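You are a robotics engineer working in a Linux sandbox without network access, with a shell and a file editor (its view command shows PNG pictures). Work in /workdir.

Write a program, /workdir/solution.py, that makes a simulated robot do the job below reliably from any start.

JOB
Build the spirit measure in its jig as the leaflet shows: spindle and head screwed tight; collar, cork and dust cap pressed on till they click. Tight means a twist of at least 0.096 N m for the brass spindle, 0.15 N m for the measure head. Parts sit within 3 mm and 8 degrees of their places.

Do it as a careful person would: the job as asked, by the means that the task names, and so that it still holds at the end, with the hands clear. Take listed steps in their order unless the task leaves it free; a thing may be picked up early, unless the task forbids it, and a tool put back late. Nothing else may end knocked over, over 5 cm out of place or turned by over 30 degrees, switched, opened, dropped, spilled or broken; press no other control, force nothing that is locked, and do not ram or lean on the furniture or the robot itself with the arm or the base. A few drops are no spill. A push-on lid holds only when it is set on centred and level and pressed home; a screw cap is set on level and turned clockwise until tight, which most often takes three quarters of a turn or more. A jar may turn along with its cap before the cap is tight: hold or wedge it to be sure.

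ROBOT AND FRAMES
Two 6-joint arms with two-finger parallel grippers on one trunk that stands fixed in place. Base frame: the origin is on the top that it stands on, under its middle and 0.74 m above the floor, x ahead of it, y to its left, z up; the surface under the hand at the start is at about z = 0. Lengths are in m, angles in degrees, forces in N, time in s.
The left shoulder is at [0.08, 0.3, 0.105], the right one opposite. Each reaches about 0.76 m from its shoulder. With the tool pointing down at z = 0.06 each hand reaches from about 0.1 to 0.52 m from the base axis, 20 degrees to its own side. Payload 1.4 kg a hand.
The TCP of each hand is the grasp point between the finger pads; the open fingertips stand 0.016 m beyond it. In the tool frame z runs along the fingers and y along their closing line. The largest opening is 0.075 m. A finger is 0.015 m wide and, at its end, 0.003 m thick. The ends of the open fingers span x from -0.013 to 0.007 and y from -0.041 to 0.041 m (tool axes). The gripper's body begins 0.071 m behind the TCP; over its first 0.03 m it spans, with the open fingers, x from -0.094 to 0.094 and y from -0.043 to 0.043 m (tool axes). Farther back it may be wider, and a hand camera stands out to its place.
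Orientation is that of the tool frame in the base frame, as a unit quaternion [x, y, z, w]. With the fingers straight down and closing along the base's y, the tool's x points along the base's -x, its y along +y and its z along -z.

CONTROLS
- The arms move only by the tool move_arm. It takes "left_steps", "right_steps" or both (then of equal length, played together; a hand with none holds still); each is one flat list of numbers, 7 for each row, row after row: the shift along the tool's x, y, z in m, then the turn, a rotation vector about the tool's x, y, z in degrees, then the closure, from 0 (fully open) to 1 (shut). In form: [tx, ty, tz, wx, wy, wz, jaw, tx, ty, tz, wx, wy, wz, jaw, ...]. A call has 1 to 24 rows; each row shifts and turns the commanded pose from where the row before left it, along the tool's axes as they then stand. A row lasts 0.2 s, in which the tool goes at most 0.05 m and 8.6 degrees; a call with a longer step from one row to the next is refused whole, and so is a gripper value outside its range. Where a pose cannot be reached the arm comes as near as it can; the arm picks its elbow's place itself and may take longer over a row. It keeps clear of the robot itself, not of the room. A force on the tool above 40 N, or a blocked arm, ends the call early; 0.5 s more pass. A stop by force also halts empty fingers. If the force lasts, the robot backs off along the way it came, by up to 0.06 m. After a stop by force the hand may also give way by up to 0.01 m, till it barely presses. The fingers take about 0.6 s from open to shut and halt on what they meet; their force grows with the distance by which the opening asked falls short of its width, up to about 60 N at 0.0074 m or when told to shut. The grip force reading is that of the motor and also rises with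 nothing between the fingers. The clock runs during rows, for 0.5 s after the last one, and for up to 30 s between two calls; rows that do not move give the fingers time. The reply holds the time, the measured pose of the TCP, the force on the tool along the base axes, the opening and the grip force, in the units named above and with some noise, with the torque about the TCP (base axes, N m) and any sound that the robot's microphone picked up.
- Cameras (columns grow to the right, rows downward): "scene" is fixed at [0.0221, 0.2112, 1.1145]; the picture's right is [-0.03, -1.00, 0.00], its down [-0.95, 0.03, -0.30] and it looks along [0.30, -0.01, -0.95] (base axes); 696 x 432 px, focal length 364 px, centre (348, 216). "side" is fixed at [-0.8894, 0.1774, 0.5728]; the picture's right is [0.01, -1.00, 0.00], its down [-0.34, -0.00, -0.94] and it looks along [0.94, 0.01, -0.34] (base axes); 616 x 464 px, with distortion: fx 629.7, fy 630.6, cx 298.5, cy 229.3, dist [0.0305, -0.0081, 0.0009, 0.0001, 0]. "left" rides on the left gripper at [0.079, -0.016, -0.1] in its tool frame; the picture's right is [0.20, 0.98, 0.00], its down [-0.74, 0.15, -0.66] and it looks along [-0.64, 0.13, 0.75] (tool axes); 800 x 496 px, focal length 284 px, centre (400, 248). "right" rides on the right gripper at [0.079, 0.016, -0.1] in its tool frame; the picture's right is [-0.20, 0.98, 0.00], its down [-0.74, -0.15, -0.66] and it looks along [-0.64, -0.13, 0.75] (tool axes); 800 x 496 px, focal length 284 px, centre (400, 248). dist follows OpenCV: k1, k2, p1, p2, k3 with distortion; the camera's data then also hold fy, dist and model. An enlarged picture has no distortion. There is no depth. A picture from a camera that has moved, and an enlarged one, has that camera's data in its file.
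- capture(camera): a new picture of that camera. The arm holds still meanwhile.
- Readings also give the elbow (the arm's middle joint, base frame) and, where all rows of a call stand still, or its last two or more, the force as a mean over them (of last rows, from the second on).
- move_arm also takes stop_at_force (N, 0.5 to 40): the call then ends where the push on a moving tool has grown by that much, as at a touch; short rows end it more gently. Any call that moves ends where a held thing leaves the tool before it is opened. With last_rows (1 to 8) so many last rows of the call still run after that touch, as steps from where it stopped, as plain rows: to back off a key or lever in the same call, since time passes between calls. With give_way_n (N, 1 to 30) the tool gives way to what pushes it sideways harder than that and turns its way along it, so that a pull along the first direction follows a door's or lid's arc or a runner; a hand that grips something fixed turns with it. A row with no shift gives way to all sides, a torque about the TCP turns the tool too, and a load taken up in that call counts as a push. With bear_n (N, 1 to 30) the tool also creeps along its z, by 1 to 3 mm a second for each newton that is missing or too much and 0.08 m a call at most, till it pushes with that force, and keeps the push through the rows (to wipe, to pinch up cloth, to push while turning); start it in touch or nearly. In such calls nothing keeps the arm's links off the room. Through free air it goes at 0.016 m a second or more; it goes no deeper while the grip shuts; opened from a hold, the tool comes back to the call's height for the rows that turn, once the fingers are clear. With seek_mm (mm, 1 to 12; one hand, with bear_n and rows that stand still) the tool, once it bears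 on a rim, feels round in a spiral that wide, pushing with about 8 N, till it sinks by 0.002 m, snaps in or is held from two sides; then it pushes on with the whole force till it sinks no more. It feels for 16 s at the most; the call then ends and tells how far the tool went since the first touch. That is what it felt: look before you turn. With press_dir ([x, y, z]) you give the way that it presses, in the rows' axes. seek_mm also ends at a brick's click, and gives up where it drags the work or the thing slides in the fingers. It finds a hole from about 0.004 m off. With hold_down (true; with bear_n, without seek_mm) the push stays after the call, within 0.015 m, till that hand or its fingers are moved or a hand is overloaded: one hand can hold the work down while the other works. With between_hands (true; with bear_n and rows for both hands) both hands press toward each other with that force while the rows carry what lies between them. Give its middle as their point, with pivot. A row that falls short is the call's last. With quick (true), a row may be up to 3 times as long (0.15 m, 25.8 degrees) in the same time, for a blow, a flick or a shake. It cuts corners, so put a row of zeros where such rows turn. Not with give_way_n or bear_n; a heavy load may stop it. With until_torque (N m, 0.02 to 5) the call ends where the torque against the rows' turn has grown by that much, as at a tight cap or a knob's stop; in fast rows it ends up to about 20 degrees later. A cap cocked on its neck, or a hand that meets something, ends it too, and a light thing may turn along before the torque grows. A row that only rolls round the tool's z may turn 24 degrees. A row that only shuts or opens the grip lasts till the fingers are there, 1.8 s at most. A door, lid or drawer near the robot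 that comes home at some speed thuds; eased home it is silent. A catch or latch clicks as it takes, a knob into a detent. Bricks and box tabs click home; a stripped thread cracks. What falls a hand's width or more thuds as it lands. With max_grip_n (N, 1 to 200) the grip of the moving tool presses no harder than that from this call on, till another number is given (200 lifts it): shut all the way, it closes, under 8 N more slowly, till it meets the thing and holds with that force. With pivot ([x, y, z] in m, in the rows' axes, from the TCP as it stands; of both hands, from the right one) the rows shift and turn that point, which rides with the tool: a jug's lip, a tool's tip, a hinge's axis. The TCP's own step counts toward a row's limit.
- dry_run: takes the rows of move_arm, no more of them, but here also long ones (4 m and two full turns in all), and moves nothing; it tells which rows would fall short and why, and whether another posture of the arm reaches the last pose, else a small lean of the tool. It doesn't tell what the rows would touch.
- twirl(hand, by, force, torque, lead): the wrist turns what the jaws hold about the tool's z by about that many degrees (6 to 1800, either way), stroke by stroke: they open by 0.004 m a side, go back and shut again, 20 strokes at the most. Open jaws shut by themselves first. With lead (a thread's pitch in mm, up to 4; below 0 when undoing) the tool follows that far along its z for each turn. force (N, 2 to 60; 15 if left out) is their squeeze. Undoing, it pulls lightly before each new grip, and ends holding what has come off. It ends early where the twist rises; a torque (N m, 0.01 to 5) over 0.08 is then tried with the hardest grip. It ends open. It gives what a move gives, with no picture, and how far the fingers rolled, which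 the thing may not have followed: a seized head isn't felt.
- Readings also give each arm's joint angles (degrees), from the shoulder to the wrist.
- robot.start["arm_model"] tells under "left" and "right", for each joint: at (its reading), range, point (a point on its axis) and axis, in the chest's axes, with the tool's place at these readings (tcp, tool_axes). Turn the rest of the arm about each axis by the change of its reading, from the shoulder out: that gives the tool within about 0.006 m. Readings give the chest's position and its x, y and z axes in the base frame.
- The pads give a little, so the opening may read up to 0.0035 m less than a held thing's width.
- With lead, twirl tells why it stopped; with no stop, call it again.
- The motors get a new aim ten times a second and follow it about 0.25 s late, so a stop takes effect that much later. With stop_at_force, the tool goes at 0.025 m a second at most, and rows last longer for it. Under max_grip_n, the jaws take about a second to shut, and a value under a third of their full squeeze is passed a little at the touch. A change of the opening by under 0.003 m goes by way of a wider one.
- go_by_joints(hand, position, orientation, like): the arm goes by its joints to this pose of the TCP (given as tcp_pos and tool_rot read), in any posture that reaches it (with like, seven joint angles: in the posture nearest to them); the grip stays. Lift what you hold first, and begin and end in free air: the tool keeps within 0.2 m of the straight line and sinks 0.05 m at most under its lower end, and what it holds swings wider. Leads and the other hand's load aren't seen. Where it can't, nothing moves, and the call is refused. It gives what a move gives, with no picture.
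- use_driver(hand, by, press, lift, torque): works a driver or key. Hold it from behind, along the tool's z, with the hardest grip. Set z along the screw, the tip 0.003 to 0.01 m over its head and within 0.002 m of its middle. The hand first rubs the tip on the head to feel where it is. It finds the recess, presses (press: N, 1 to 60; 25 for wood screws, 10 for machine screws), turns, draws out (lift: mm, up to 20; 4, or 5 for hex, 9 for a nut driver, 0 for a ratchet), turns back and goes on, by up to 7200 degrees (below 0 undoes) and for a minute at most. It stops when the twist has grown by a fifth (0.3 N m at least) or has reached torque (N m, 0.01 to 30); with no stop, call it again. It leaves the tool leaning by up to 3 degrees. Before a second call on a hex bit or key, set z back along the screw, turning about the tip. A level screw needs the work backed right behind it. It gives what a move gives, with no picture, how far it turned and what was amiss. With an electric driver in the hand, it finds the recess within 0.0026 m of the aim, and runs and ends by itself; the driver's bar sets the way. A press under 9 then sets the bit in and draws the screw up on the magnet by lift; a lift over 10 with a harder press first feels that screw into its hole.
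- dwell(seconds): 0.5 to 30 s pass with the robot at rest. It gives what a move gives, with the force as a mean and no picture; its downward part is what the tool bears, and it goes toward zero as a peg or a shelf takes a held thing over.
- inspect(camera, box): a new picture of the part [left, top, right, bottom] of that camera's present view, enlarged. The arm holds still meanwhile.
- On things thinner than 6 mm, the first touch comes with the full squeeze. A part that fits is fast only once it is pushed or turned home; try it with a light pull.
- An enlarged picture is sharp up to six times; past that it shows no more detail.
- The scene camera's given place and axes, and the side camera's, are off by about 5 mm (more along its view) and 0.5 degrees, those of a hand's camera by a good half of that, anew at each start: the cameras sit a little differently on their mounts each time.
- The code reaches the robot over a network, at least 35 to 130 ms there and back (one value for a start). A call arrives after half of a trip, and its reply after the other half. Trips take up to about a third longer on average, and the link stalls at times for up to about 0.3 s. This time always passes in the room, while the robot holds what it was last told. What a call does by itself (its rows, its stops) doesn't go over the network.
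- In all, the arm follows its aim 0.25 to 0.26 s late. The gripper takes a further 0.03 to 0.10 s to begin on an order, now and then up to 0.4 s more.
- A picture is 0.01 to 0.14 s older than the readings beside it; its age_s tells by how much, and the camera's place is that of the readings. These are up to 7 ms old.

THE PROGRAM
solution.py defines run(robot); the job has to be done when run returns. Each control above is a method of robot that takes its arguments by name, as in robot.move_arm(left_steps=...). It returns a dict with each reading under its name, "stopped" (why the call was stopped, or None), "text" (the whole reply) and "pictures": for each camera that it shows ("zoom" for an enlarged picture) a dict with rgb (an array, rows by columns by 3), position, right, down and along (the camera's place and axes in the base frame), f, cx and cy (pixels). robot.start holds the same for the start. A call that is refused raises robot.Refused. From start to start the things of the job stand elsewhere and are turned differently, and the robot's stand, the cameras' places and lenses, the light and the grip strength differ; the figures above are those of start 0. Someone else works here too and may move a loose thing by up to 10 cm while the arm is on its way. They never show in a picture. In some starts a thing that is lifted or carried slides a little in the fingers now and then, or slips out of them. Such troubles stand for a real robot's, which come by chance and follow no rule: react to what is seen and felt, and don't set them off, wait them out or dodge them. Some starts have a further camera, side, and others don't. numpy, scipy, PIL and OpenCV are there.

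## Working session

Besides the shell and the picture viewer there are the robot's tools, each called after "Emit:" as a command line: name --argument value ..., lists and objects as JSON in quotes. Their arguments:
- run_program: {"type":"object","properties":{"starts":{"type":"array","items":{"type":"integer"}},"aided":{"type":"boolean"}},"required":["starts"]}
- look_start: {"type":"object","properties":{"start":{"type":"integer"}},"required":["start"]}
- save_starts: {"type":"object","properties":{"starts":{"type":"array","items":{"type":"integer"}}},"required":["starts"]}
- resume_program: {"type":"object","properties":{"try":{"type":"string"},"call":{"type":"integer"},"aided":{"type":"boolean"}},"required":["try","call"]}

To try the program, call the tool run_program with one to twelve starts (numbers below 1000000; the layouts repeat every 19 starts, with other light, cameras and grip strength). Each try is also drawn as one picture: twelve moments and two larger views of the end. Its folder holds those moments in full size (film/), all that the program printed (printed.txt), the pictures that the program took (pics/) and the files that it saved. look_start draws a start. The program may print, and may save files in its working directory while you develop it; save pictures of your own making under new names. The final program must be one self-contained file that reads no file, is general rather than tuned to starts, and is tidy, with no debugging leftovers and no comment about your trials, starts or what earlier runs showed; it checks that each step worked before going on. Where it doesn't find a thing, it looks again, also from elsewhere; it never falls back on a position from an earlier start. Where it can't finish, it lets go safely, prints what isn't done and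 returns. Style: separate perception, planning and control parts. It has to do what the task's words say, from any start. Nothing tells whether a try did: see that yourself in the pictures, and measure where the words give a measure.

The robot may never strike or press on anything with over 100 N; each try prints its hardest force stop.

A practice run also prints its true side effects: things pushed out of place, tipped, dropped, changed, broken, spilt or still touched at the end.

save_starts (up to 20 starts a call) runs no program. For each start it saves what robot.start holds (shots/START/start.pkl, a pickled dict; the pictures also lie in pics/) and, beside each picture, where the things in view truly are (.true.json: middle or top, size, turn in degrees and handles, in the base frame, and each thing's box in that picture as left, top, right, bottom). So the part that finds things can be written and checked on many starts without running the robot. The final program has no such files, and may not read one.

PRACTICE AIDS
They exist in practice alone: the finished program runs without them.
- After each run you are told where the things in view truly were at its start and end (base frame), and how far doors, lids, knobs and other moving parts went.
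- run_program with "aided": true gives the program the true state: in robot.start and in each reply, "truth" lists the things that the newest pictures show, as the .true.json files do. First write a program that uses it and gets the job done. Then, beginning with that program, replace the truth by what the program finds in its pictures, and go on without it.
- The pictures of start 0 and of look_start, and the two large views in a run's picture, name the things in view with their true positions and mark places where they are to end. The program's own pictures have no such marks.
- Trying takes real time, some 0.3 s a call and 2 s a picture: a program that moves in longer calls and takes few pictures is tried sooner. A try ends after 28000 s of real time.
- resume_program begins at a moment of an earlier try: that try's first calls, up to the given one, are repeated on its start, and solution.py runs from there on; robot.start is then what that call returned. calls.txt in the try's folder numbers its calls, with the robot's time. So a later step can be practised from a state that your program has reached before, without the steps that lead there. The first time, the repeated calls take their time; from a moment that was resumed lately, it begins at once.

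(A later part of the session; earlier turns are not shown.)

```bash
cd /workdir && cat sol/p_builder.py && cat sol/n_hands.py
```

```text
class Builder:
    """Leads through the job: fetches and fits each part in the leaflet's order, and makes good what goes wrong."""
    ATTEMPTS = 12

    def __init__(self, robot):
        self.room = Room(Calibration())
        self.arms = {hand: Arm(robot, hand, self.room) for hand in SIDES}
        self.lookout = Lookout(robot, self.room, self.arms)
        self.inspector = Inspector(self.room)
        self.handler = Handler(self.room, self.inspector)
        self.hands = []    # those that know where they are
        self.arm = None    # the one that is not parked

    def park(self):
        if self.arm is not None:
            self.arm.travel(parking_pose(self.room, self.arm.hand))
            self.room.arms[self.arm.hand], self.arm = self.arm.bulk(), None

    def use(self, hand):
        if self.arm is not self.arms[hand]:
            self.park()
            self.arm = self.arms[hand]
        return self.arm

    def prepare(self):
        """Finds the things on the table and the arms' errors."""
        room, lookout = self.room, self.lookout
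        lookout.find_fixtures()
        for hand in SIDES:
            self.use(hand)
        self.park()
        sight = lookout.scene_sight(3)
        lookout.note_fixtures(sight)
        lookout.survey(sight)
        for hand in sorted(SIDES, key=lambda hand: -reach_to(hand, room.jig[:3, 3])):
            if lookout.calibrate(self.use(hand)):
                self.hands.insert(0, hand)
        if not self.hands:
            raise Failure('neither hand can make out the jig')
        self.sweep(STEPS)

    def sweep(self, names):
        for hand in self.hands:
            if not all(self.room.knows(name) for name in names):
                self.lookout.sweep(self.use(hand), names)

    def refit(self, fitter):
        hand, held = plan_retake(self.room, fitter.name, self.hands)
        fitter.refit(self.use(hand), held)

    def search(self, fitter):
        """Looks for a lost part near the hand, from above, in the jig and all over the table."""
        name, room = fitter.name, self.room
        if self.arm is not None:
            self.lookout.look_around(self.arm)
        if not room.knows(name):
            self.park()
            self.lookout.survey(self.lookout.scene_sight(3))
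        if name not in room.loose:
            with suppress(Failure):
                self.refit(fitter)
        if not fitter.entered:
            self.sweep([name])

    def fetch(self, name):
        """Takes a loose part, by way of a nearer place if need be, till a hand holds it for the jig."""
        room = self.room
        for _ in range(6):
            try:
                take, put = plan_transfer(room, name, self.hands)
            except Failure:
                del room.loose[name]
                raise
            note('grasp', take.hand, take.tilt / DEG, take.heading / DEG, 'relay' if put else '')
            arm = self.use(take.hand)
            arm.set_opening(wide_opening(take.width))
            arm.travel(take.hover)
            self.lookout.look_around(arm)
            if np.linalg.norm((room.loose[name] - take.part)[:3, 3]) > 25 * MM:
                continue
            fit = self.inspector.pinpoint(arm, name)
            take = plan_grasp(room, take.hand, name, fit.pose, take.heading, take.tilt, take.grip, room.LEEWAY)
            if take is not None:
                self.handler.take(arm, name, take, fit)
                if put is None:
                    return
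                self.handler.put_down(arm, name, put)
        raise Failure(f'the {name} cannot be taken')

    def set_aside(self, name):
        self.handler.put_down(self.arm, name, plan_put_down(self.room, name, self.arm.hand, self.arm.load[1]))

    def advance(self, fitter):
        """Goes on with a part from wherever it is."""
        name, holding = fitter.name, self.arm is not None and self.arm.load is not None
        if fitter.entered:
            self.refit(fitter)
        elif holding and fitter.failures % 2 == 0:
            self.set_aside(name)
        elif holding:
            fitter.fit(self.arm)
        elif name in self.room.loose:
            self.fetch(name)
            fitter.fit(self.arm)
        else:
            self.search(fitter)

    def get_clear(self, fitter):
        """After a failure the hand rises clear of things. It leaves behind a part that has gone into the jig."""
        arm, room = self.arm, self.room
        if fitter.entered:
            room.loose.setdefault(fitter.name, room.jig @ upright(UP * fitter.entry))
        if arm.load is None or fitter.entered:
            arm.open_to(min(arm.opening + 14 * MM, FULL_OPENING))
        clear = 65 * MM
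        if np.linalg.norm((arm.pose - room.jig)[:2, 3]) < 0.06:
            clear = max(stack_top(room), fitter.entry + SHAPES[fitter.name].height * (arm.load is None)) + 14 * MM
        rise = clear - moved_spheres(arm.pose, arm.spheres())[:, 2].min()
        if rise > 0:
            arm.withdraw(UP * rise)

    def build(self, name):
        fitter = Fitter(self.room, self.inspector, name)
        for _ in range(self.ATTEMPTS):
            try:
                self.advance(fitter)
            except Failure as failure:
                note('FAILURE', name, failure); TROUBLE(name, failure)
                print(f'{name}: {failure}; trying again')
                fitter.failures += 1
                if self.arm is not None:
                    with suppress(Failure):
                        self.get_clear(fitter)
            if name in self.room.built:
                return
        raise Failure(f'the {name} could not be fitted')

    def leave(self):
        """Puts down what is still held and takes the hand away."""
        if self.arm is not None and self.arm.load is not None:
            with suppress(Failure):
                self.set_aside(next(name for name in STEPS if name not in self.room.built))
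        for _ in range(3):
            with suppress(Failure):
                self.park()

    def run(self):
        try:
            self.prepare()
            for name in STEPS:
                note('=====', name); CHECKPOINT(name)
                self.build(name)
                TRUE(name, True)
        except Failure as failure:
            print(f'Stopping: {failure}.')
        self.leave()
        undone = [name for name in STEPS if name not in self.room.built]
        print('Not fitted: ' + ', '.join(undone) + '.' if undone else 'The spirit measure is built.')


class Handler:
    """Takes parts from the table and puts them down."""
    GRIP = 20

    def __init__(self, room, inspector):
        self.room, self.inspector = room, inspector

    def take(self, arm, name, grasp, fit):
        """Takes the part over which the hand hovers, and lifts it."""
        try:
            self.reach(arm, name, grasp, fit)
            self.grip(arm, name, grasp)
        except Failure:
            self.room.mishaps.append(grasp.pose)
            self.room.loose.pop(name)
            raise
        del self.room.loose[name]
        arm.withdraw(grasp.retreat)
        if not any(self.inspector.measure_hold(arm, name, doubt * MM) for doubt in (0.7, 2.5)):
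            note('UNSEEN in hand')

    def reach(self, arm, name, grasp, fit):
        tip = UP * FINGERTIP
        if np.linalg.norm(apply(grasp.hover - arm.pose, tip)[:2]) > 5 * MM:
            arm.slide(grasp.hover)
        for attempt in range(8):
            miss = rot_z(-grasp.heading) @ apply(grasp.pose - arm.pose, tip)
            note('reach', miss * 1000)
            if np.all(abs(miss) < np.array([2.5, 2, 1.0 if grasp.grip < 2 * MM else 1.6]) * MM * (1 + attempt // 5)):
                return
            if np.linalg.norm(miss) < 8 * MM:
                arm.nudge(arm.correction(grasp.pose, tip, 2 * DEG))
                continue
            arm.slide(grasp.pose)
            fit = self.inspector.locate(arm, name, fit)
            if fit is None:
                raise Failure(f'the {name} is no longer there')
            grasp.part = fit.pose
        raise Failure(f'the fingers do not get to the {name}')

    def grip(self, arm, name, grasp):
        held = centred(inverse(arm.pose) @ grasp.part, name)
        arm.shut(self.GRIP)
        note('shut', name, arm.opening * 1000, arm._reading[arm.hand + '_finger_force'])
        if not -4.5 * MM < arm.opening - grasp.width < 2 * MM:
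            raise Failure(f'the fingers missed the {name}')
        arm.load = SHAPES[name], held

    def put_down(self, arm, name, grasp):
        def goal():
            tool = inverse(arm.load[1])
            return upright(grasp.part[:3, 3], grasp.heading - heading_and_tilt(tool)[0]) @ tool

        arm.travel(shifted(goal(), grasp.retreat))
        self.inspector.check_hold(arm, name, arm.look(part_corners(name, arm.pose @ arm.load[1])))
        arm.slide(shifted(goal(), UP * 5 * MM))
        foot = arm.load[1][:3, 3]
        for _ in range(5):
            before = apply(arm.pose, foot)[2]
            arm.dip(foot, 4 * MM)
            note('lower', before * 1000, apply(arm.pose, foot)[2] * 1000)
            if before - apply(arm.pose, foot)[2] < 1.5 * MM:
                break
        part = arm.pose @ arm.load[1]
        self.room.loose[name] = upright(part[:3, 3] * [1, 1, 0], yaw_of(part))
        arm.open_to(wide_opening(grasp.width))
        arm.withdraw(grasp.retreat)
```

```bash
cd /workdir && cat sol/a_base.py sol/h_plan.py
```

```text
"""Builds the spirit measure in its jig.

The file has four parts: what is known of the things and the robot, perception, planning and
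control. Lengths are in metres and angles in radians unless a name or a comment says otherwise.
"""
import re
from contextlib import suppress
from dataclasses import dataclass

import cv2
import numpy as np
from scipy.linalg import block_diag
from scipy.optimize import least_squares, linear_sum_assignment
from scipy.spatial.transform import Rotation

MM = 1e-3
DEG = np.pi / 180
UP = np.array([0.0, 0.0, 1.0])


class Failure(Exception):
    """A step that did not work."""


class Stopped(Failure):
    """The robot has ended a move early."""


class Dropped(Failure):
    """The held part has left the fingers."""


# ======================================================================================
# Geometry
# ======================================================================================

def rot_x(a):
    c, s = np.cos(a), np.sin(a)
    return np.array([[1, 0, 0], [0, c, -s], [0, s, c]])


def rot_y(a):
    c, s = np.cos(a), np.sin(a)
    return np.array([[c, 0, s], [0, 1, 0], [-s, 0, c]])


def rot_z(a):
    c, s = np.cos(a), np.sin(a)
    return np.array([[c, -s, 0], [s, c, 0], [0, 0, 1]])


def frame(rotation=None, position=(0, 0, 0)):
    pose = np.eye(4)
    if rotation is not None:
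        pose[:3, :3] = rotation
    pose[:3, 3] = position
    return pose


def upright(position, yaw=0.0):
    return frame(rot_z(yaw), position)


def inverse(pose):
    back = pose[:3, :3].T
    return frame(back, -back @ pose[:3, 3])


def apply(pose, points):
    return np.asarray(points) @ pose[:3, :3].T + pose[:3, 3]


def shifted(pose, shift):
    return frame(pose[:3, :3], pose[:3, 3] + shift)


def twist(x):
    """The pose made of a shift x[:3] and a rotation vector x[3:]."""
    return frame(cv2.Rodrigues(np.array(x[3:6], float))[0], x[:3])


def untwist(pose):
    return np.r_[pose[:3, 3], Rotation.from_matrix(pose[:3, :3]).as_rotvec()]


def unit(v):
    return v / np.maximum(np.linalg.norm(v, axis=-1, keepdims=True), 1e-12)


def wrap(angle, period=2 * np.pi):
    return (angle + period / 2) % period - period / 2


def yaw_of(pose):
    return np.arctan2(pose[1, 0], pose[0, 0])


def lean_of(pose):
    """The angle between a pose's z and the vertical."""
    return np.arccos(np.clip(pose[2, 2], -1, 1))


# ======================================================================================
# Planning
# ======================================================================================

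def hand_spheres(hand, opening):
    """Spheres (x, y, z, radius) in the tool frame that cover the fingers, the gripper and its camera."""
    spheres = []
    for back in np.array([0, 8, 16, 24, 33, 42, 51, 60, 68, 80]) * MM:
        width, thickness = (np.interp(back, Fingers.BACK, v) for v in (Fingers.WIDTH, Fingers.THICKNESS))
        radius = min(thickness / 2, 8 * MM)
        for x in np.linspace(radius, width - radius, int(width / max(7 * MM, 1.5 * radius)) + 2):
            for y in {radius, thickness - radius}:
                spheres += [(Fingers.EDGE - x, side * (opening / 2 + y), FINGERTIP - radius - back, radius)
                            for side in (-1, 1)]
    spheres += [(x, y, -.088, .018) for x in np.linspace(-.09, .005, 5) for y in (-.035, 0, .035)]
    spheres += [(-.044, 0, z, .045) for z in (-.12, -.15)] + [(-.044, 0, z, .058) for z in (-.18, -.23)]
    spheres += [(x, -.016 * SIDES[hand], -.103, r) for x, r in ((.08, .02), (.05, .012), (.02, .012))]
    return np.array(spheres)


def load_spheres(shape, pose):
    """Spheres that cover a held part, whose pose is given in the tool frame."""
    around = np.array([rot_z(a)[:, 0] for a in np.arange(8) * np.pi / 4])
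    points = [around * (shape.radius - 3 * MM) + UP * 3 * MM, [UP * (shape.height - 3 * MM)]]
    if shape.bar is not None:
        points.append([[x, 0, 3 * MM] for x in np.linspace(-1, 1, 9) * shape.extent])
    points = apply(pose, np.vstack(points))
    return np.c_[points, np.full(len(points), 3 * MM)]


def link_spheres(chain):
    """Spheres that cover the upper arm and the forearm."""
    t = np.linspace(0, 1, 7)[:, None]
    points = np.vstack([chain.points[k] + (chain.points[k + 1] - chain.points[k]) * t for k in (1, 2)])
    return np.c_[points, np.repeat([.045, .06], 7)]


def moved_spheres(pose, spheres):
    return np.c_[apply(pose, spheres[:, :3]), spheres[:, 3]]


def outside(*excess):
    """The distance from a box-like body, given how far a point is beyond each pair of its faces."""
    excess = np.array(excess)
    return np.linalg.norm(np.maximum(excess, 0), axis=0) + np.minimum(excess.max(0), 0)


def box_distance(points, pose, half_x, half_y, top):
    x, y, z = apply(inverse(pose), points).T
    return outside(abs(x) - half_x, abs(y) - half_y, z - top)


def part_distance(points, shape, pose):
    x, y, z = apply(inverse(pose), points).T
    foot = shape.corners[shape.corners[:, 0] > 0.85 * shape.radius, 1].max()
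    stem = shape.corners[shape.corners[:, 1] >= min(foot + 1 * MM, shape.height), 0].max()
    radial = np.hypot(x, y)
    distance = np.minimum(outside(radial - shape.radius, z - foot, -z), outside(radial - stem, z - shape.height, -z))
    if shape.bar is not None:
        distance = np.minimum(distance, box_distance(points, pose, shape.bar[0], shape.bar[1], shape.bar[3]))
    return distance


def mast_distance(points):
    """The distance from the pole that leans backward on the robot's trunk."""
    along, points = rot_y(-25 * DEG)[:, 2], points - UP * 0.1
    return np.linalg.norm(points - np.outer(np.maximum(points @ along, 0), along), axis=1) - 0.025


def guard_distance(hand, pose):
    """How far a hand keeps from where the robot's own guard halts it, near the arms' bases and the trunk."""
    spheres = [(x, side * y, z, r) for x, y, z, r in ((-2, 36, -3, 53), (1, 56, -49, 50), (-59, 37, -57, 69))
               for side in (-1, 1)] + [(89, -18 * SIDES[hand], -109, 54)]
    x, y, z, radius = moved_spheres(pose, np.array(spheres) * MM).T
    ahead, across = x - arm_base('left')[0], abs(abs(y) - arm_base('left')[1])
    found = [outside(abs(ahead) - .005, across - .071, z - .036), outside(np.hypot(ahead, across) - .019, z - .115),
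             outside(np.hypot(x, y) - .009, z - .044)]
    return (np.min(found, 0) - radius).min()


class Room:
    """What stands where, and how far a set of spheres keeps from it."""
    FAR = 0.04
    LEEWAY = 12 * MM
    WALL = 0.47    # from the jig, which is bolted to the bench, toward the leaflet
    RANGE = 0.6    # from the jig to the farthest place of a loose thing

    def __init__(self, calibration):
        self.calibration = calibration
        self.leaflet = self.rest = None
        self.loose = {}
        self.trust = {}         # the merit of the sightings on which the loose parts' poses rest
        self.built = {}
        self.arms = {}
        self.mishaps = []       # tool poses in which a grasp has failed
        self.mistaken = []      # (name, place) where a closer look did not bear a sighting out

    @property
    def jig(self):
        return self.calibration.jig

    def knows(self, name):
        return name in self.loose and self.trust.get(name, 1.0) > 0.26

    def on_rest(self, points):
        return box_distance(points, self.rest, *REST_HALF, 1) < 0 if self.rest is not None else points[..., 2] > 1

    def shift(self, shift):
        """Corrects the places of all that was seen beside the jig."""
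        self.leaflet = shifted(self.leaflet, shift)
        self.rest = None if self.rest is None else shifted(self.rest, shift)
        self.loose = {name: shifted(pose, shift) for name, pose in self.loose.items()}

    def open_spots(self, step):
        """A grid of the places on the table where loose things can be."""
        spots = disc(step, self.jig[:3, 3], self.RANGE)
        return spots[self.distances(np.c_[spots + UP * 5 * MM, np.zeros(len(spots))], ('rest', *self.loose)) > 0]

    def bodies(self, ignore=()):
        """The (shape, pose) of every part that is loose or in the jig."""
        poses = {**self.loose, **{name: self.jig @ pose for name, pose in self.built.items()}}
        return [(SHAPES[name], pose) for name, pose in poses.items() if name not in ignore]

    def distances(self, spheres, ignore=()):
        """For each sphere its distance from the nearest thing that stands on the table."""
        points = spheres[:, :3]
        found = [outside(np.hypot(points[:, 0], points[:, 1]) - 0.05, points[:, 2] - 0.11), mast_distance(points)]
        found += [box_distance(points, upright(arm_base(hand) * [1, 1, 0]), .04, .105, .01) for hand in SIDES]
        if self.leaflet is not None:
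            x, y, z = apply(inverse(self.leaflet), points).T
            found.append(outside(abs(x) - 0.225, (-0.1 - y) * 0.852 + z * 0.524, z - 0.27, y - 0.13))
            backward = self.jig[:3, 1] * np.sign(self.jig[:3, 1] @ self.leaflet[:3, 1])
            found.append(self.WALL - (points - self.jig[:3, 3]) @ backward)
        if self.jig is not None and 'jig' not in ignore:
            found += [box_distance(points, self.jig, *Jig.HALF, Jig.BOLT[2]),
                      box_distance(points, self.jig, *Jig.BLOCK[:2], Jig.TOP)]
        if self.rest is not None and 'rest' not in ignore:
            found.append(box_distance(points, self.rest, *REST_HALF, REST_HEIGHT))
        low, high = points.min(0) - 0.17, points.max(0) + 0.17
        found += [part_distance(points, shape, pose) for shape, pose in self.bodies(ignore)
                  if np.all((pose[:3, 3] > low) & (pose[:3, 3] < high + 0.05))]
        return np.min(found, 0) - spheres[:, 3]

    def clearance(self, hand, pose, spheres, ignore=(), slack=0.0, leeway=0.0):
        """How far the arm keeps from everything with its tool at the pose; -1 if out of reach.

        slack widens the joints' ranges, and leeway gives up some of the margin round the robot's own body.
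        """
        joints = self.calibration.motor_joints(hand, pose, slack)
        if joints is None:
            return -1.0
        chain = Chain(hand, joints)
        links, tool = link_spheres(chain), moved_spheres(pose, spheres)
        bulk = tool[tool[:, 3] > 7 * MM]
        found = [self.distances(np.vstack([tool, links[8:]]), ignore).min(), self.FAR,
                 2 * (bulk[:, 2] - bulk[:, 3]).min(), guard_distance(hand, chain.tool) - 6 * MM + leeway,
                 gap(bulk, np.vstack([links[:5], np.r_[arm_base(hand) * [1, 1, .4], .05]])) + leeway]
        found += [gap(np.vstack([bulk, links]), other) - 0.02 for name, other in self.arms.items() if name != hand]
        return min(found)


def gap(some, others):
    """The least distance between two sets of spheres."""
    return (np.linalg.norm(some[:, None, :3] - others[:, :3], axis=2) - some[:, 3:] - others[:, 3]).min()


def stance_of(hand, pose):
    """A tool pose as distance and bearing from the arm's base, height, turn off that bearing, and tilt."""
    x, y, _ = pose[:3, 3] - arm_base(hand)
    heading, tilt = heading_and_tilt(pose)
    bearing = np.arctan2(y, x)
    return np.array([np.hypot(x, y), bearing, pose[2, 3], wrap(heading - bearing), tilt])


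def pose_of(hand, stance):
    distance, bearing, height, turn, tilt = stance
    position = arm_base(hand) * [1, 1, 0] + rot_z(bearing)[:, 0] * distance + UP * height
    return tool_pose(position, bearing + turn, tilt)


def stance_path(hand, stances, step=32 * MM, turn=6 * DEG):
    """Poses through the stances in steps that fit into one row each."""
    poses = []
    for a, b in zip(stances, stances[1:]):
        distance, bearing, height, twisting, tilt = b - a
        length = np.linalg.norm([distance, bearing * max(a[0], b[0]), height])
        count = int(np.ceil(max(length / step, np.hypot(bearing + twisting, tilt) / turn) - 0.02))
        poses += [pose_of(hand, a + (b - a) * k / count) for k in range(1, count + 1)]
    return poses


def straight_path(start, goal, step):
    move = untwist(inverse(start) @ goal)
    count = max(1, int(np.ceil(max(np.linalg.norm(move[:3]) / step, np.linalg.norm(move[3:]) / (5 * DEG)))))
    return [start @ twist(move * k / count) for k in range(1, count + 1)]


def raised(room, hand, stance, height, distance):
    """The nearest stance within reach that is at least that high and at most that far out."""
    for nearer in (0, .03, .06, .1):
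        for straighten in (1, .5, 0):
            for more_tilt in np.arange(0, 56, 5) * DEG:
                other = np.array([min(stance[0], distance) - nearer, stance[1], max(stance[2], height),
                                  stance[3] * straighten, stance[4] + more_tilt])
                joints = room.calibration.motor_joints(hand, pose_of(hand, other))
                if joints is not None and joints[3] < 81 * DEG and joints[2] > 28 * DEG:
                    return other
    return stance


def tilted_into_reach(room, hand, pose):
    """The pose, tilted about the fingertips by as little as keeps the wrist off its end."""
    tip = frame(None, apply(pose, UP * FINGERTIP))
    for axis in (pose[:3, 1], rot_z(stance_of(hand, pose)[1])[:, 1]):
        for more_tilt in np.arange(0, 40, 1.0) * DEG:
            other = tip @ twist(np.r_[0, 0, 0, -axis * more_tilt]) @ inverse(tip) @ pose
            if room.calibration.motor_joints(hand, other) is not None:
                return other
    return pose


class Route:
    """Finds a way through free air for a hand, as low and direct as is safe."""
    DETOURS = ((.1, 9), (.125, 9), (.15, 9), (.1, .3), (.18, 9), (.15, .3), (.21, 9), (.15, .22), (.24, 9), (.21, .3))

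    def __init__(self, room, hand, start, goal, spheres):
        self.room, self.hand, self.spheres, self.goal = room, hand, spheres, goal
        self.ends = [stance_of(hand, start), stance_of(hand, goal)]
        self.slack = (3.5 if room.calibration.motor_joints(hand, start) is not None else 7) * DEG
        self.ends = [raised(room, hand, end, 0, 9) if room.calibration.motor_joints(hand, pose_of(hand, end), self.slack) is None
                     else end for end in self.ends]
        self.tight = [(pose[:3, 3], max(room.clearance(hand, pose_of(hand, end), spheres, slack=np.pi), least))
                      for pose, end, least in zip((start, goal), self.ends, (-0.1, -0.03))]

    def is_free(self, stances, margin):
        """Near its ends a way need not keep more clear of things than the ends themselves do."""
        for pose in stance_path(self.hand, stances, 16 * MM, 3 * DEG):
            wanted = min(margin, *(least - 2 * MM + 15 * margin * np.linalg.norm(pose[:3, 3] - end)
                                   for end, least in self.tight))
            if self.room.clearance(self.hand, pose, self.spheres, slack=self.slack) < wanted:
                return False
        return True

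    def detours(self):
        a, b = self.ends
        yield [a, b]
        for height, distance in self.DETOURS:
            via = ((a, 9), (a, distance), (b, distance), (b, 9))
            yield [a, *(raised(self.room, self.hand, stance, height, far) for stance, far in via), b]

    def roam(self, margin):
        """Grows a tree of free legs from each end till the two meet."""
        random, trees, (a, b) = np.random.default_rng(0), [[[end]] for end in self.ends], self.ends
        for _ in range(150):
            stance = a + (b - a) * np.clip(random.uniform(-.6, 1.6), 0, 1) + random.normal(0, [.05, .15, .04, .4, .2])
            stance, met = raised(self.room, self.hand, stance, random.uniform(0.05, 0.25), 9), []
            for tree in trees:
                branch = min(tree, key=lambda way: np.linalg.norm((way[-1] - stance) * [1, .4, 1, .1, .1]))
                if self.is_free([branch[-1], stance], margin):
                    tree.append(branch + [stance])
                    met.append(tree[-1])
            if len(met) == 2:
                return met[0] + met[1][-2::-1]
        return None

    def poses(self):
        for margin in (20 * MM, 10 * MM, 2 * MM):
            way = next((way for way in self.detours() if self.is_free(way, margin)), None) or self.roam(margin)
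            if way:
                return stance_path(self.hand, way) or [self.goal]
        raise Failure(f'the {self.hand} hand has no free way')


def parking_pose(room, hand):
    """A folded pose, turned away from the other arm as far as the room allows."""
    spheres = hand_spheres(hand, FULL_OPENING)
    poses = [pose_of(hand, [distance, SIDES[hand] * bearing * DEG, .13, 0, 0])
             for bearing in (75, 55, 95, 35, 15, -5, -25) for distance in (.2, .15)]
    return max(poses, key=lambda pose: room.clearance(hand, pose, spheres))


def lookout_poses(room, hand):
    """Free poses from which a hand's camera sees the table round its arm."""
    spheres = hand_spheres(hand, FULL_OPENING)
    poses = [pose_of(hand, [distance, bearing * DEG, .13, 0, tilt * DEG])
             for distance, tilt, way in ((.2, -10, 1), (.42, 10, -1)) for bearing in np.arange(-100, 101, 40) * way]
    return [pose for pose in poses if room.clearance(hand, pose, spheres) > 0.025
            and np.linalg.norm((pose - room.jig)[:2, 3]) < room.RANGE]


def viewing_poses(room, hand, target, ranges):
    """Free poses whose tool points at the target from one of the ranges."""
    spheres, bearing = hand_spheres(hand, FULL_OPENING), stance_of(hand, frame(None, target))[1]
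    poses = [tool_pose(target, bearing + turn * DEG, tilt * DEG) @ frame(None, -UP * distance)
             for turn in (0, -25, 25, -50, 50, -75, 75) for tilt in (0, 15, 30, 45, 58) for distance in ranges]
    return [pose for pose in poses if pose[2, 3] > 0.11 and room.clearance(hand, pose, spheres) > 0.035]


def calibration_poses(room, hand, count):
    """Views of the jig from postures that differ as much as they can."""
    poses = viewing_poses(room, hand, room.jig[:3, 3], (.12, .15, .19, .24, .3))
    if not poses:
        return []
    joints = np.array([room.calibration.motor_joints(hand, pose) for pose in poses]) * [1.5, 1, 1, 1, 1, .6]
    distances = np.array([np.linalg.norm((pose - room.jig)[:3, 3]) for pose in poses])
    chosen = [int(np.argmin(abs(joints[:, 4]) + abs(joints[:, 5]) + 8 * abs(distances - 0.17)))]
    while len(chosen) < min(count, len(poses)):
        novelty = np.linalg.norm(joints[:, None] - joints[chosen], axis=2).min(1)
        chosen.append(int(np.argmax(novelty / (0.1 + distances))))
    return [poses[k] for k in chosen[:1] + sorted(chosen[1:], key=lambda k: joints[k, 5])]
```

```bash
cd /workdir && cat sol/i_carry.py sol/g_calib.py sol/m_eyes.py
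```

```text
def stack_top(room):
    return max([Jig.TOP] + [pose[2, 3] + SHAPES[name].height for name, pose in room.built.items()])


def grasp_pose(part, heading, tilt, grip):
    """The tool's pose on a standing part, with the pads' lowest corner at the grip's height over its foot.

    The more the tool tilts, the nearer to that corner the pads take the part.
    """
    edge = Fingers.EDGE if tilt >= 0 else Fingers.EDGE - Fingers.WIDTH[0]
    corner = part[:3, 3] + UP * grip - rot_z(heading)[:, 0] * edge * max(0.0, 1 - abs(tilt) / (45 * DEG))
    return tool_pose(corner, heading, tilt) @ frame(None, (-edge, 0, -FINGERTIP))


def usual_width(name):
    return SHAPES[name].width_above(STEPS[name].grip * MM)


def wide_opening(width):
    """The opening with which the fingers pass a part that wide."""
    return min(width + 18 * MM, FULL_OPENING)


@dataclass
class Grasp:
    """A way to take a part from the table or to put it there; retreat leads from it into free air."""
    hand: str
    part: np.ndarray
    heading: float
    tilt: float
    grip: float
    width: float
    retreat: np.ndarray
    cost: float

    @property
    def pose(self):
        return grasp_pose(self.part, self.heading, self.tilt, self.grip)

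    @property
    def hover(self):
        return shifted(self.pose, self.retreat)


def posture_cost(room, hand, pose):
    """Grows as the wrist turns and as the joints near their ends."""
    joints = room.calibration.motor_joints(hand, pose, np.pi)
    near_end = np.maximum(0, 1 - np.minimum(joints - LOWEST, HIGHEST - joints) / (10 * DEG))
    return 0.5 * (joints[4] ** 2 + joints[5] ** 2) + (near_end ** 2).sum()


def mishap_cost(room, pose):
    """Grows near the poses in which a grasp has failed."""
    apart = [untwist(inverse(failed) @ pose) / np.repeat([25 * MM, 25 * DEG], 3) for failed in room.mishaps]
    return sum(1.5 * np.exp(-difference @ difference) for difference in apart)


def plan_grasp(room, hand, name, part, heading, tilt, grip, leeway=0.0):
    """The grasp with that heading, tilt and height of the fingertips, or None if there is no room for it."""
    width = SHAPES[name].width_above(grip)
    pose, spheres = grasp_pose(part, heading, tilt, grip), hand_spheres(hand, wide_opening(width))
    ignore = (name, 'rest') if room.on_rest(part[:3, 3]) else (name,)
    clearance = room.clearance(hand, pose, spheres, ignore, leeway=leeway)
    if clearance < 3 * MM:
        return None
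    rise = max(SHAPES[name].height - grip + 18 * MM, 68 * MM - part[2, 3] - grip, 35 * MM)
    for slant in dict.fromkeys((0.0, tilt / 2, tilt)):
        retreat = (UP - rot_z(heading)[:, 0] * np.tan(slant)) * rise
        retreat *= min(1, 0.1 / np.linalg.norm(retreat))
        least = min(room.clearance(hand, shifted(pose, retreat * share), spheres, ignore, leeway=leeway)
                    for share in (.25, .5, 1))
        if least >= 3 * MM:
            tight = max(0, 1 - min(least, clearance) / (20 * MM))
            cost = posture_cost(room, hand, pose) + mishap_cost(room, pose) + 3 * tight ** 2 + slant
            return Grasp(hand, part, heading, tilt, grip, width, retreat, cost)
    return None


def grasps(room, hand, name, part, tilt, grip, thorough=False):
    """All grasps of a standing part with that tilt and height of the fingertips, best first."""
    bearing = stance_of(hand, part)[1]
    found = (plan_grasp(room, hand, name, part, bearing + turn * DEG, tilt, grip, room.LEEWAY * thorough)
             for turn in range(-90, 91, 5 if thorough else 15))
    return sorted((grasp for grasp in found if grasp), key=lambda grasp: grasp.cost)


@dataclass
class Fitting:
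    """The yaw at which a held part goes down the jig's axis, and how far it can be turned from there."""
    yaw: float
    stroke: float
    cost: float


def plan_fitting(room, hand, name, held):
    """The best way to bring a part that is held so into the jig, or None."""
    step, spheres = STEPS[name], hand_spheres(hand, wide_opening(usual_width(name)))

    def cost_at(yaw):
        poses = [upright(room.jig[:3, 3] + UP * height, yaw) @ inverse(held)
                 for height in (stack_top(room) + 14 * MM, step.seat * MM)]
        clearance = min(room.clearance(hand, pose, spheres, ('jig', name, *room.built)) for pose in poses)
        if clearance < 8 * MM:
            return np.inf
        return posture_cost(room, hand, poses[0]) + 3 * max(0, 1 - clearance / (25 * MM)) ** 2

    ahead = stance_of(hand, room.jig)[1] - heading_and_tilt(inverse(held))[0]
    if step.action == 'screw':
        yaws = ahead + np.arange(-90, 91, 15) * DEG
        costs = [cost_at(yaw) for yaw in yaws]
        options = [Fitting(yaws[j], yaws[j] - yaws[i], max(costs[i:j + 1]) / 4 + 3 / (yaws[j] - yaws[i]) - 1.3)
                   for i in range(len(yaws)) for j in range(i + 4, len(yaws))]
    elif SHAPES[name].bar is not None:
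        options = [Fitting(yaw, 0.0, cost_at(yaw)) for yaw in yaw_of(room.jig) + np.array([0, np.pi])]
    else:
        options = [Fitting(yaw, 0.0, cost_at(yaw)) for yaw in ahead + np.arange(-60, 61, 20) * DEG]
    return min((option for option in options if option.cost < np.inf), key=lambda option: option.cost, default=None)


def usual_holds(name, tilt):
    """How a part may sit in the tool frame when it is taken for the jig with that tilt."""
    turns = (0,) if SHAPES[name].bar is None else (0, 45, 90, 135)
    return [inverse(grasp_pose(np.eye(4), turn * DEG, tilt, STEPS[name].grip * MM)) for turn in turns]


def workable_holds(room, name, hands):
    """(hand, tilt, hold) with which a part can go into the jig; the nearer hand and the best tilts come first."""
    for hand in sorted(hands, key=lambda hand: reach_to(hand, room.jig[:3, 3])):
        for tilt in np.array(STEPS[name].tilts) * DEG:
            held = next((held for held in usual_holds(name, tilt) if plan_fitting(room, hand, name, held)), None)
            if held is not None:
                yield hand, tilt, held


def plan_direct(room, name, part, ways):
    """The best grasp from which the part can go straight into the jig, or None. ways lists (hand, tilt)."""
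    options, step = [], STEPS[name]
    for hand, tilt in ways:
        found = grasps(room, hand, name, part, tilt, step.grip * MM)
        for grasp in found[:1] if SHAPES[name].bar is None else found:
            fitting = plan_fitting(room, hand, name, inverse(grasp.pose) @ part)
            if fitting is not None:
                rank = step.tilts.index(round(tilt / DEG))
                options.append((grasp.cost + fitting.cost + 0.4 * rank + 3 * reach_to(hand, room.jig[:3, 3]), grasp))
    return min(options, key=lambda option: option[0], default=(0, None))[1]


def put_downs(room, name, hand, tilt, grip, dislike):
    """Ways to put a part down near the jig and clear of everything, at the least disliked spots first."""
    spots = disc(0.03, room.jig[:3, 3], 0.3)
    spots = spots[spots[:, 0] > 0.1]
    spots = spots[np.argsort(dislike(spots))]
    margins = room.distances(np.c_[spots + UP * 5 * MM, np.full(len(spots), SHAPES[name].extent)], (name,))
    for margin in (45 * MM, 25 * MM):
        for spot in spots[margins > margin][:25]:
            yield from grasps(room, hand, name, upright(spot), tilt, grip)[:1]


def reach_to(hand, spots):
    return np.linalg.norm((spots - arm_base(hand))[..., :2], axis=-1)


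def plan_put_down(room, name, hand, held):
    """A way to put the held part down."""
    tool = inverse(held)
    grip = np.clip(apply(tool, UP * FINGERTIP)[2], 1 * MM, 0.75 * SHAPES[name].height)
    for put in put_downs(room, name, hand, heading_and_tilt(tool)[1], grip, lambda spots: abs(reach_to(hand, spots) - 0.3)):
        return put
    raise Failure(f'there is no place to put the {name} down')


def relay_grasps(room, name, part, hands, thorough):
    """Grasps of a loose part at any tilt. A thorough search tries all heights, more headings and less margin."""
    found, grips = [], np.arange(STEPS[name].grip * MM, max(SHAPES[name].height - 6 * MM, 2 * MM), 4 * MM)
    for hand in hands:
        for tilt in np.array([10, 0, 20, 30, 40, 46, 52, 58, 63, 67, -10] + [70, -20, -30] * thorough) * DEG:
            for grip in grips if thorough or tilt > 45 * DEG else grips[:1]:
                found += grasps(room, hand, name, part, tilt, grip, thorough)[:1]
    return sorted(found, key=lambda grasp: grasp.cost + 2 * grasp.tilt ** 2 + 20 * grasp.grip)


def plan_relay(room, name, take, ways):
    """A way to put the part down, once it is taken so, at a place from which it can go into the jig; or None."""
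    def dislike(spots):
        return (abs(reach_to(take.hand, spots) - 0.3 - 0.25 * take.tilt) + 2 * abs(reach_to(ways[0][0], spots) - 0.3)
                + 0.3 * np.linalg.norm(spots - take.part[:3, 3], axis=1))

    for put in put_downs(room, name, take.hand, take.tilt, take.grip, dislike):
        part = upright(put.part[:3, 3], yaw_of(take.part) + put.heading - take.heading)
        if plan_direct(room, name, part, ways):
            return put
    return None


def plan_transfer(room, name, hands):
    """A grasp of a loose part, and one for putting it down on the way if it cannot go straight into the jig.

    A part that seems to be just too far or too near gets the benefit of the doubt, till the hand sees it close up.
    """
    part, ways = room.loose[name], [way[:2] for way in workable_holds(room, name, hands)]
    best_tilts = list(dict.fromkeys(tilt for _, tilt in ways))[:4 if STEPS[name].action == 'press' else 3]
    ways = [(hand, tilt) for hand, tilt in ways if tilt in best_tilts]
    take = plan_direct(room, name, part, ways)
    if take is not None:
        return take, None
    nearest = min(hands, key=lambda hand: reach_to(hand, part[:3, 3]))
    outward = unit((part[:3, 3] - arm_base(nearest)) * [1, 1, 0]) * np.sign(0.3 - reach_to(nearest, part[:3, 3]))
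    for thorough, benefit in ((False, 0), (True, 0), (True, 10 * MM), (True, 22 * MM)) if ways else ():
        for take in relay_grasps(room, name, shifted(part, outward * benefit), hands, thorough)[:12]:
            put = plan_relay(room, name, take, ways)
            if put is not None:
                return take, put
    raise Failure(f'no hand can bring the {name} to the jig')


def plan_retake(room, name, hands):
    """The hand that can best work on a part in the jig, and how it would hold it."""
    for hand, _, held in workable_holds(room, name, hands):
        return hand, held
    raise Failure(f'no hand can reach the {name} in the jig')

class Calibration:
    """Where the hands truly are, learned from the pictures that their cameras take of the jig.

    A true joint angle is the motor's plus an offset, a bend under the arm's weight and a play that
    depends on the way the joint last turned. A small twist of the tool takes up the rest.
    """
    EXPECTED = np.r_[np.zeros(6), np.array([0, .05, .06, .4, .4, 0, -.15, 0, 0, -.1, -.15, -.15]) * DEG, np.zeros(6)]
    SPREAD = np.r_[np.array([3, 3, 3, 3, 3, 5, .01, .04, .06, .35, .3, .01, .12, .03, .03, .1, .12, .12]) * DEG,
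                   np.full(3, 0.8 * MM), np.full(3, 0.25 * DEG)]
    JOINT_NOISE = np.array([.08, .04, .04, .12, .12, .15]) * DEG

    def __init__(self):
        self.values = {hand: self.EXPECTED.copy() for hand in SIDES}
        self.jig = self._first_jig = None
        self._sightings = []

    def set_rough_jig(self, pose):
        self.jig = self._first_jig = pose

    def count(self, hand):
        return sum(sighting[0] == hand for sighting in self._sightings)

    def play(self, hand):
        return self.values[hand][12:18]

    def _correction(self, hand, joints, sense):
        values = self.values[hand]
        return values[:6] + values[6:12] * Chain(hand, joints).gravity_torques() + values[12:18] * sense

    def chain(self, hand, joints, sense):
        chain = Chain(hand, joints + self._correction(hand, joints, sense))
        chain.tool = chain.tool @ twist(self.values[hand][18:])
        return chain

    def motor_joints(self, hand, pose, slack=0.0):
        """The motor angles for a true tool pose, or None if the arm cannot take it."""
        true = joints_for(hand, pose @ inverse(twist(self.values[hand][18:])))
        if true is None:
            return None
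        joints = true - self._correction(hand, true - self.values[hand][:6], 0.0)
        return joints if np.all((joints > LOWEST - slack) & (joints < HIGHEST + slack)) else None

    def learn(self, hand, joints, sense, fit):
        """Takes in a fit of the jig that was made with the arm at these motor angles."""
        seen = inverse(self.chain(hand, joints, sense).tool) @ fit.pose
        self._sightings.append((hand, joints, sense, seen, fit.covariance))
        DATA.append(('sighting', hand, joints, sense, seen, fit.covariance, self._first_jig))
        for tolerance in (np.inf, 100, 30, 30):
            self._improve(tolerance)

    def _improve(self, tolerance):
        """One step toward the likeliest values. Sightings that miss by more than the tolerance count less."""
        hands, size = list(SIDES), len(self.EXPECTED)
        jig_off = np.r_[(self.jig - self._first_jig)[:2, 3], wrap(yaw_of(self.jig) - yaw_of(self._first_jig))]
        weights = np.r_[self.SPREAD, self.SPREAD, 8 * MM, 8 * MM, 1.5 * DEG] ** -2
        information = np.diag(weights)
        pull = -weights * np.concatenate([self.values[hand] - self.EXPECTED for hand in hands] + [jig_off])
        turn = np.kron(np.eye(2), self.jig[:3, :3])
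        for hand, joints, sense, seen, covariance in self._sightings:
            chain = self.chain(hand, joints, sense)
            placed = chain.tool @ seen
            miss = turn @ untwist(inverse(self.jig) @ placed)
            by_joint, axes = chain.jacobian(placed[:3, 3]), chain.tool[:3, :3]
            by_tool = np.block([[axes, np.cross(axes.T, placed[:3, 3] - chain.tool[:3, 3]).T], [0 * axes, axes]])
            slopes, first = np.zeros((6, len(weights))), hands.index(hand) * size
            slopes[:, first:first + size] = np.hstack([by_joint, by_joint * chain.gravity_torques(),
                                                       by_joint * sense, by_tool])
            slopes[[0, 1, 5], [-3, -2, -1]] = -1
            weight = np.linalg.inv(2 * turn @ covariance @ turn.T + by_joint * self.JOINT_NOISE ** 2 @ by_joint.T
                                   + np.diag(np.repeat([0.15 * MM, 0.05 * DEG], 3) ** 2))
            weight /= 1 + miss @ weight @ miss / tolerance
            information += slopes.T @ weight @ slopes
            pull -= slopes.T @ weight @ miss
        step = np.linalg.solve(information, pull)
        for k, hand in enumerate(hands):
            self.values[hand] = self.values[hand] + step[k * size:(k + 1) * size]
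        self.jig = upright(self.jig[:3, 3] + [step[-3], step[-2], 0], yaw_of(self.jig) + step[-1])



def part_corners(name, pose):
    shape = SHAPES[name]
    return apply(pose, [(x * shape.extent, y * shape.radius, z) for x in (-1, 1) for y in (-1, 1)
                        for z in (0, shape.height)])


class Inspector:
    """Measures single parts, loose, held or built in, with a hand's camera."""

    def __init__(self, room):
        self.room = room

    def locate(self, arm, name, before=None):
        """Corrects a loose part's pose, perhaps building on an earlier fit; None if it is not there."""
        guess, doubt = self.room.loose[name], 25 * MM if before is None else 3 * MM
        spread = standing_spread(name, doubt)
        if before is not None:
            spread = before.covariance + np.diag(np.square([.8 * MM, .8 * MM, .5 * MM, .3 * DEG, .3 * DEG, .3 * DEG]))
        view = arm.look(part_corners(name, guess), doubt)
        fit = fit_part(view, name, guess, spread, [arm.fingers, *self.room.bodies((name,))], doubt)
        note('locate', name, fit.support, (fit.position - guess[:3, 3]) * 1000, 'z', fit.position[2] * 1000, view=view, bodies=[(SHAPES[name], fit.pose)], others=[arm.fingers])
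        if fit.support < 0.3:
            return None
        self.room.loose[name] = fit.pose
        return fit

    def pinpoint(self, arm, name):
        """Makes sure of the loose part over which the hand hovers, with a wide and a close view."""
        room, fit = self.room, self.locate(arm, name)
        if fit is None:
            room.mistaken.append((name, room.loose.pop(name)[:3, 3]))
            raise Failure(f'the {name} is not where it was seen')
        fit.covariance += np.diag(np.square([1 * MM, 1 * MM, 1 * MM, 0, 0, 0]))
        return self.locate(arm, name, fit) or fit

    def measure_hold(self, arm, name, doubt, others=()):
        """Corrects the pose of the part in the hand; False if it was not made out."""
        shape, held = arm.load
        corners = part_corners(name, arm.pose @ held)
        view = arm.look([corners, corners - UP * 10 * MM], 4 * doubt)
        fit = fit_held(view, name, arm.pose, held, [arm.fingers, *others], doubt)
        new = inverse(arm.pose) @ fit.pose
        note('held', name, fit.support, new[:3, 3] * 1000, (new - held)[:3, 3] * 1000, new[:2, 2] / DEG, view=view, bodies=[(shape, fit.pose)], others=[arm.fingers])
        if fit.support < 0.3:
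            return False
        arm.load = shape, new
        return True

    def check_hold(self, arm, name, view, others=()):
        """Measures the part in the hand anew if the view shows that it has slid."""
        shape, held = arm.load
        fit = fit_held(view, name, arm.pose, held, [arm.fingers, *others], 0.7 * MM)
        slid = np.linalg.norm(apply(fit.pose - arm.pose @ held, [0 if shape.bar is None else shape.extent, 0, 0]))
        note('check', fit.support, slid * 1000)
        if fit.support < 0.3 or slid > 0.8 * MM + shape.roughness:
            self.measure_hold(arm, name, (2 if fit.support < 0.4 else 1) * MM, others)

    def stack(self):
        """The jig with all that is in it."""
        return Group([(Jig(), np.eye(4))] + [(SHAPES[name], pose) for name, pose in self.room.built.items()])

    def stack_corners(self):
        top = stack_top(self.room)
        half = Jig.HALF if top < 0.08 else Jig.BLOCK[:2]
        return apply(self.room.jig, np.vstack([level_border(*half, max(top - 0.09, 0), 0.02), UP * top]))

    def fit_stack(self, view, jig, others):
        """The jig's pose in a view, from the outline of all that is built."""
        middle = frame(None, UP * max(stack_top(self.room) - 0.04, 0))
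        stack = Group([(self.stack(), inverse(middle))])
        fit = best_fit(view, stack, jig @ middle, np.array([1.5 * MM, 1.5 * MM, 0.8 * MM, *[.4 * DEG] * 3]), others, 4 * MM)
        note('stack', fit.support, untwist(inverse(self.room.jig @ middle) @ fit.pose) * np.repeat([1000, 1 / DEG], 3), view=view, bodies=[(stack, fit.pose)], others=others)
        return fit.pose @ inverse(middle)

    def sight_axis(self, arm, name, jig):
        """The jig's pose and that of the part which guides the held one, as this hand sees them."""
        room, guide = self.room, STEPS[name].guide
        shape, held = arm.load
        view = arm.look(np.vstack([self.stack_corners(), part_corners(name, arm.pose @ held)]), 5 * MM)
        self.check_hold(arm, name, view, [(self.stack(), jig)])
        others = [arm.fingers, (shape, arm.pose @ arm.load[1])]
        jig = self.fit_stack(view, jig, others)
        if guide == 'jig':
            return jig, jig
        others += [(SHAPES[other], jig @ pose) for other, pose in room.built.items() if other != guide]
        spread = np.array([.4 * MM, .4 * MM, .15 * MM, .15 * DEG, .15 * DEG, .3 * DEG])
        fit = fit_outline(view, SHAPES[guide], jig @ room.built[guide], spread, others, reach=1.0 * MM)
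        note('guide', fit.support, fit.points, (inverse(jig) @ fit.pose)[:3, 3] * 1000, (inverse(jig) @ fit.pose)[:2, 2] / DEG)
        return jig, fit.pose

    def measure_seat(self, arm, name, jig, heights, yaw=0.0):
        """The jig's pose, and the fit in its frame of a part that stands on its axis at about one of the heights."""
        shape, guesses = SHAPES[name], [upright(UP * height, yaw) for height in heights]
        view = arm.look(np.vstack([self.stack_corners(), *(part_corners(name, jig @ guess) for guess in guesses)]), 8 * MM)
        jig = self.fit_stack(view, jig, [arm.fingers, (shape, jig @ guesses[0])])
        spread = np.array([.4 * MM, .4 * MM, 3 * MM, 1 * DEG, 1 * DEG, 1 * DEG])
        fits = [best_fit(view, shape, jig @ guess, spread, [arm.fingers, (self.stack(), jig)], 8 * MM) for guess in guesses]
        fit = max(fits, key=lambda fit: fit.support)
        note('seat', name, fit.support, (inverse(jig) @ fit.pose)[:3, 3] * 1000, (inverse(jig) @ fit.pose)[:2, 2] / DEG, view=view, bodies=[(self.stack(), jig), (shape, fit.pose)], others=[arm.fingers])
        fit.pose = inverse(jig) @ fit.pose
        return jig, fit
```

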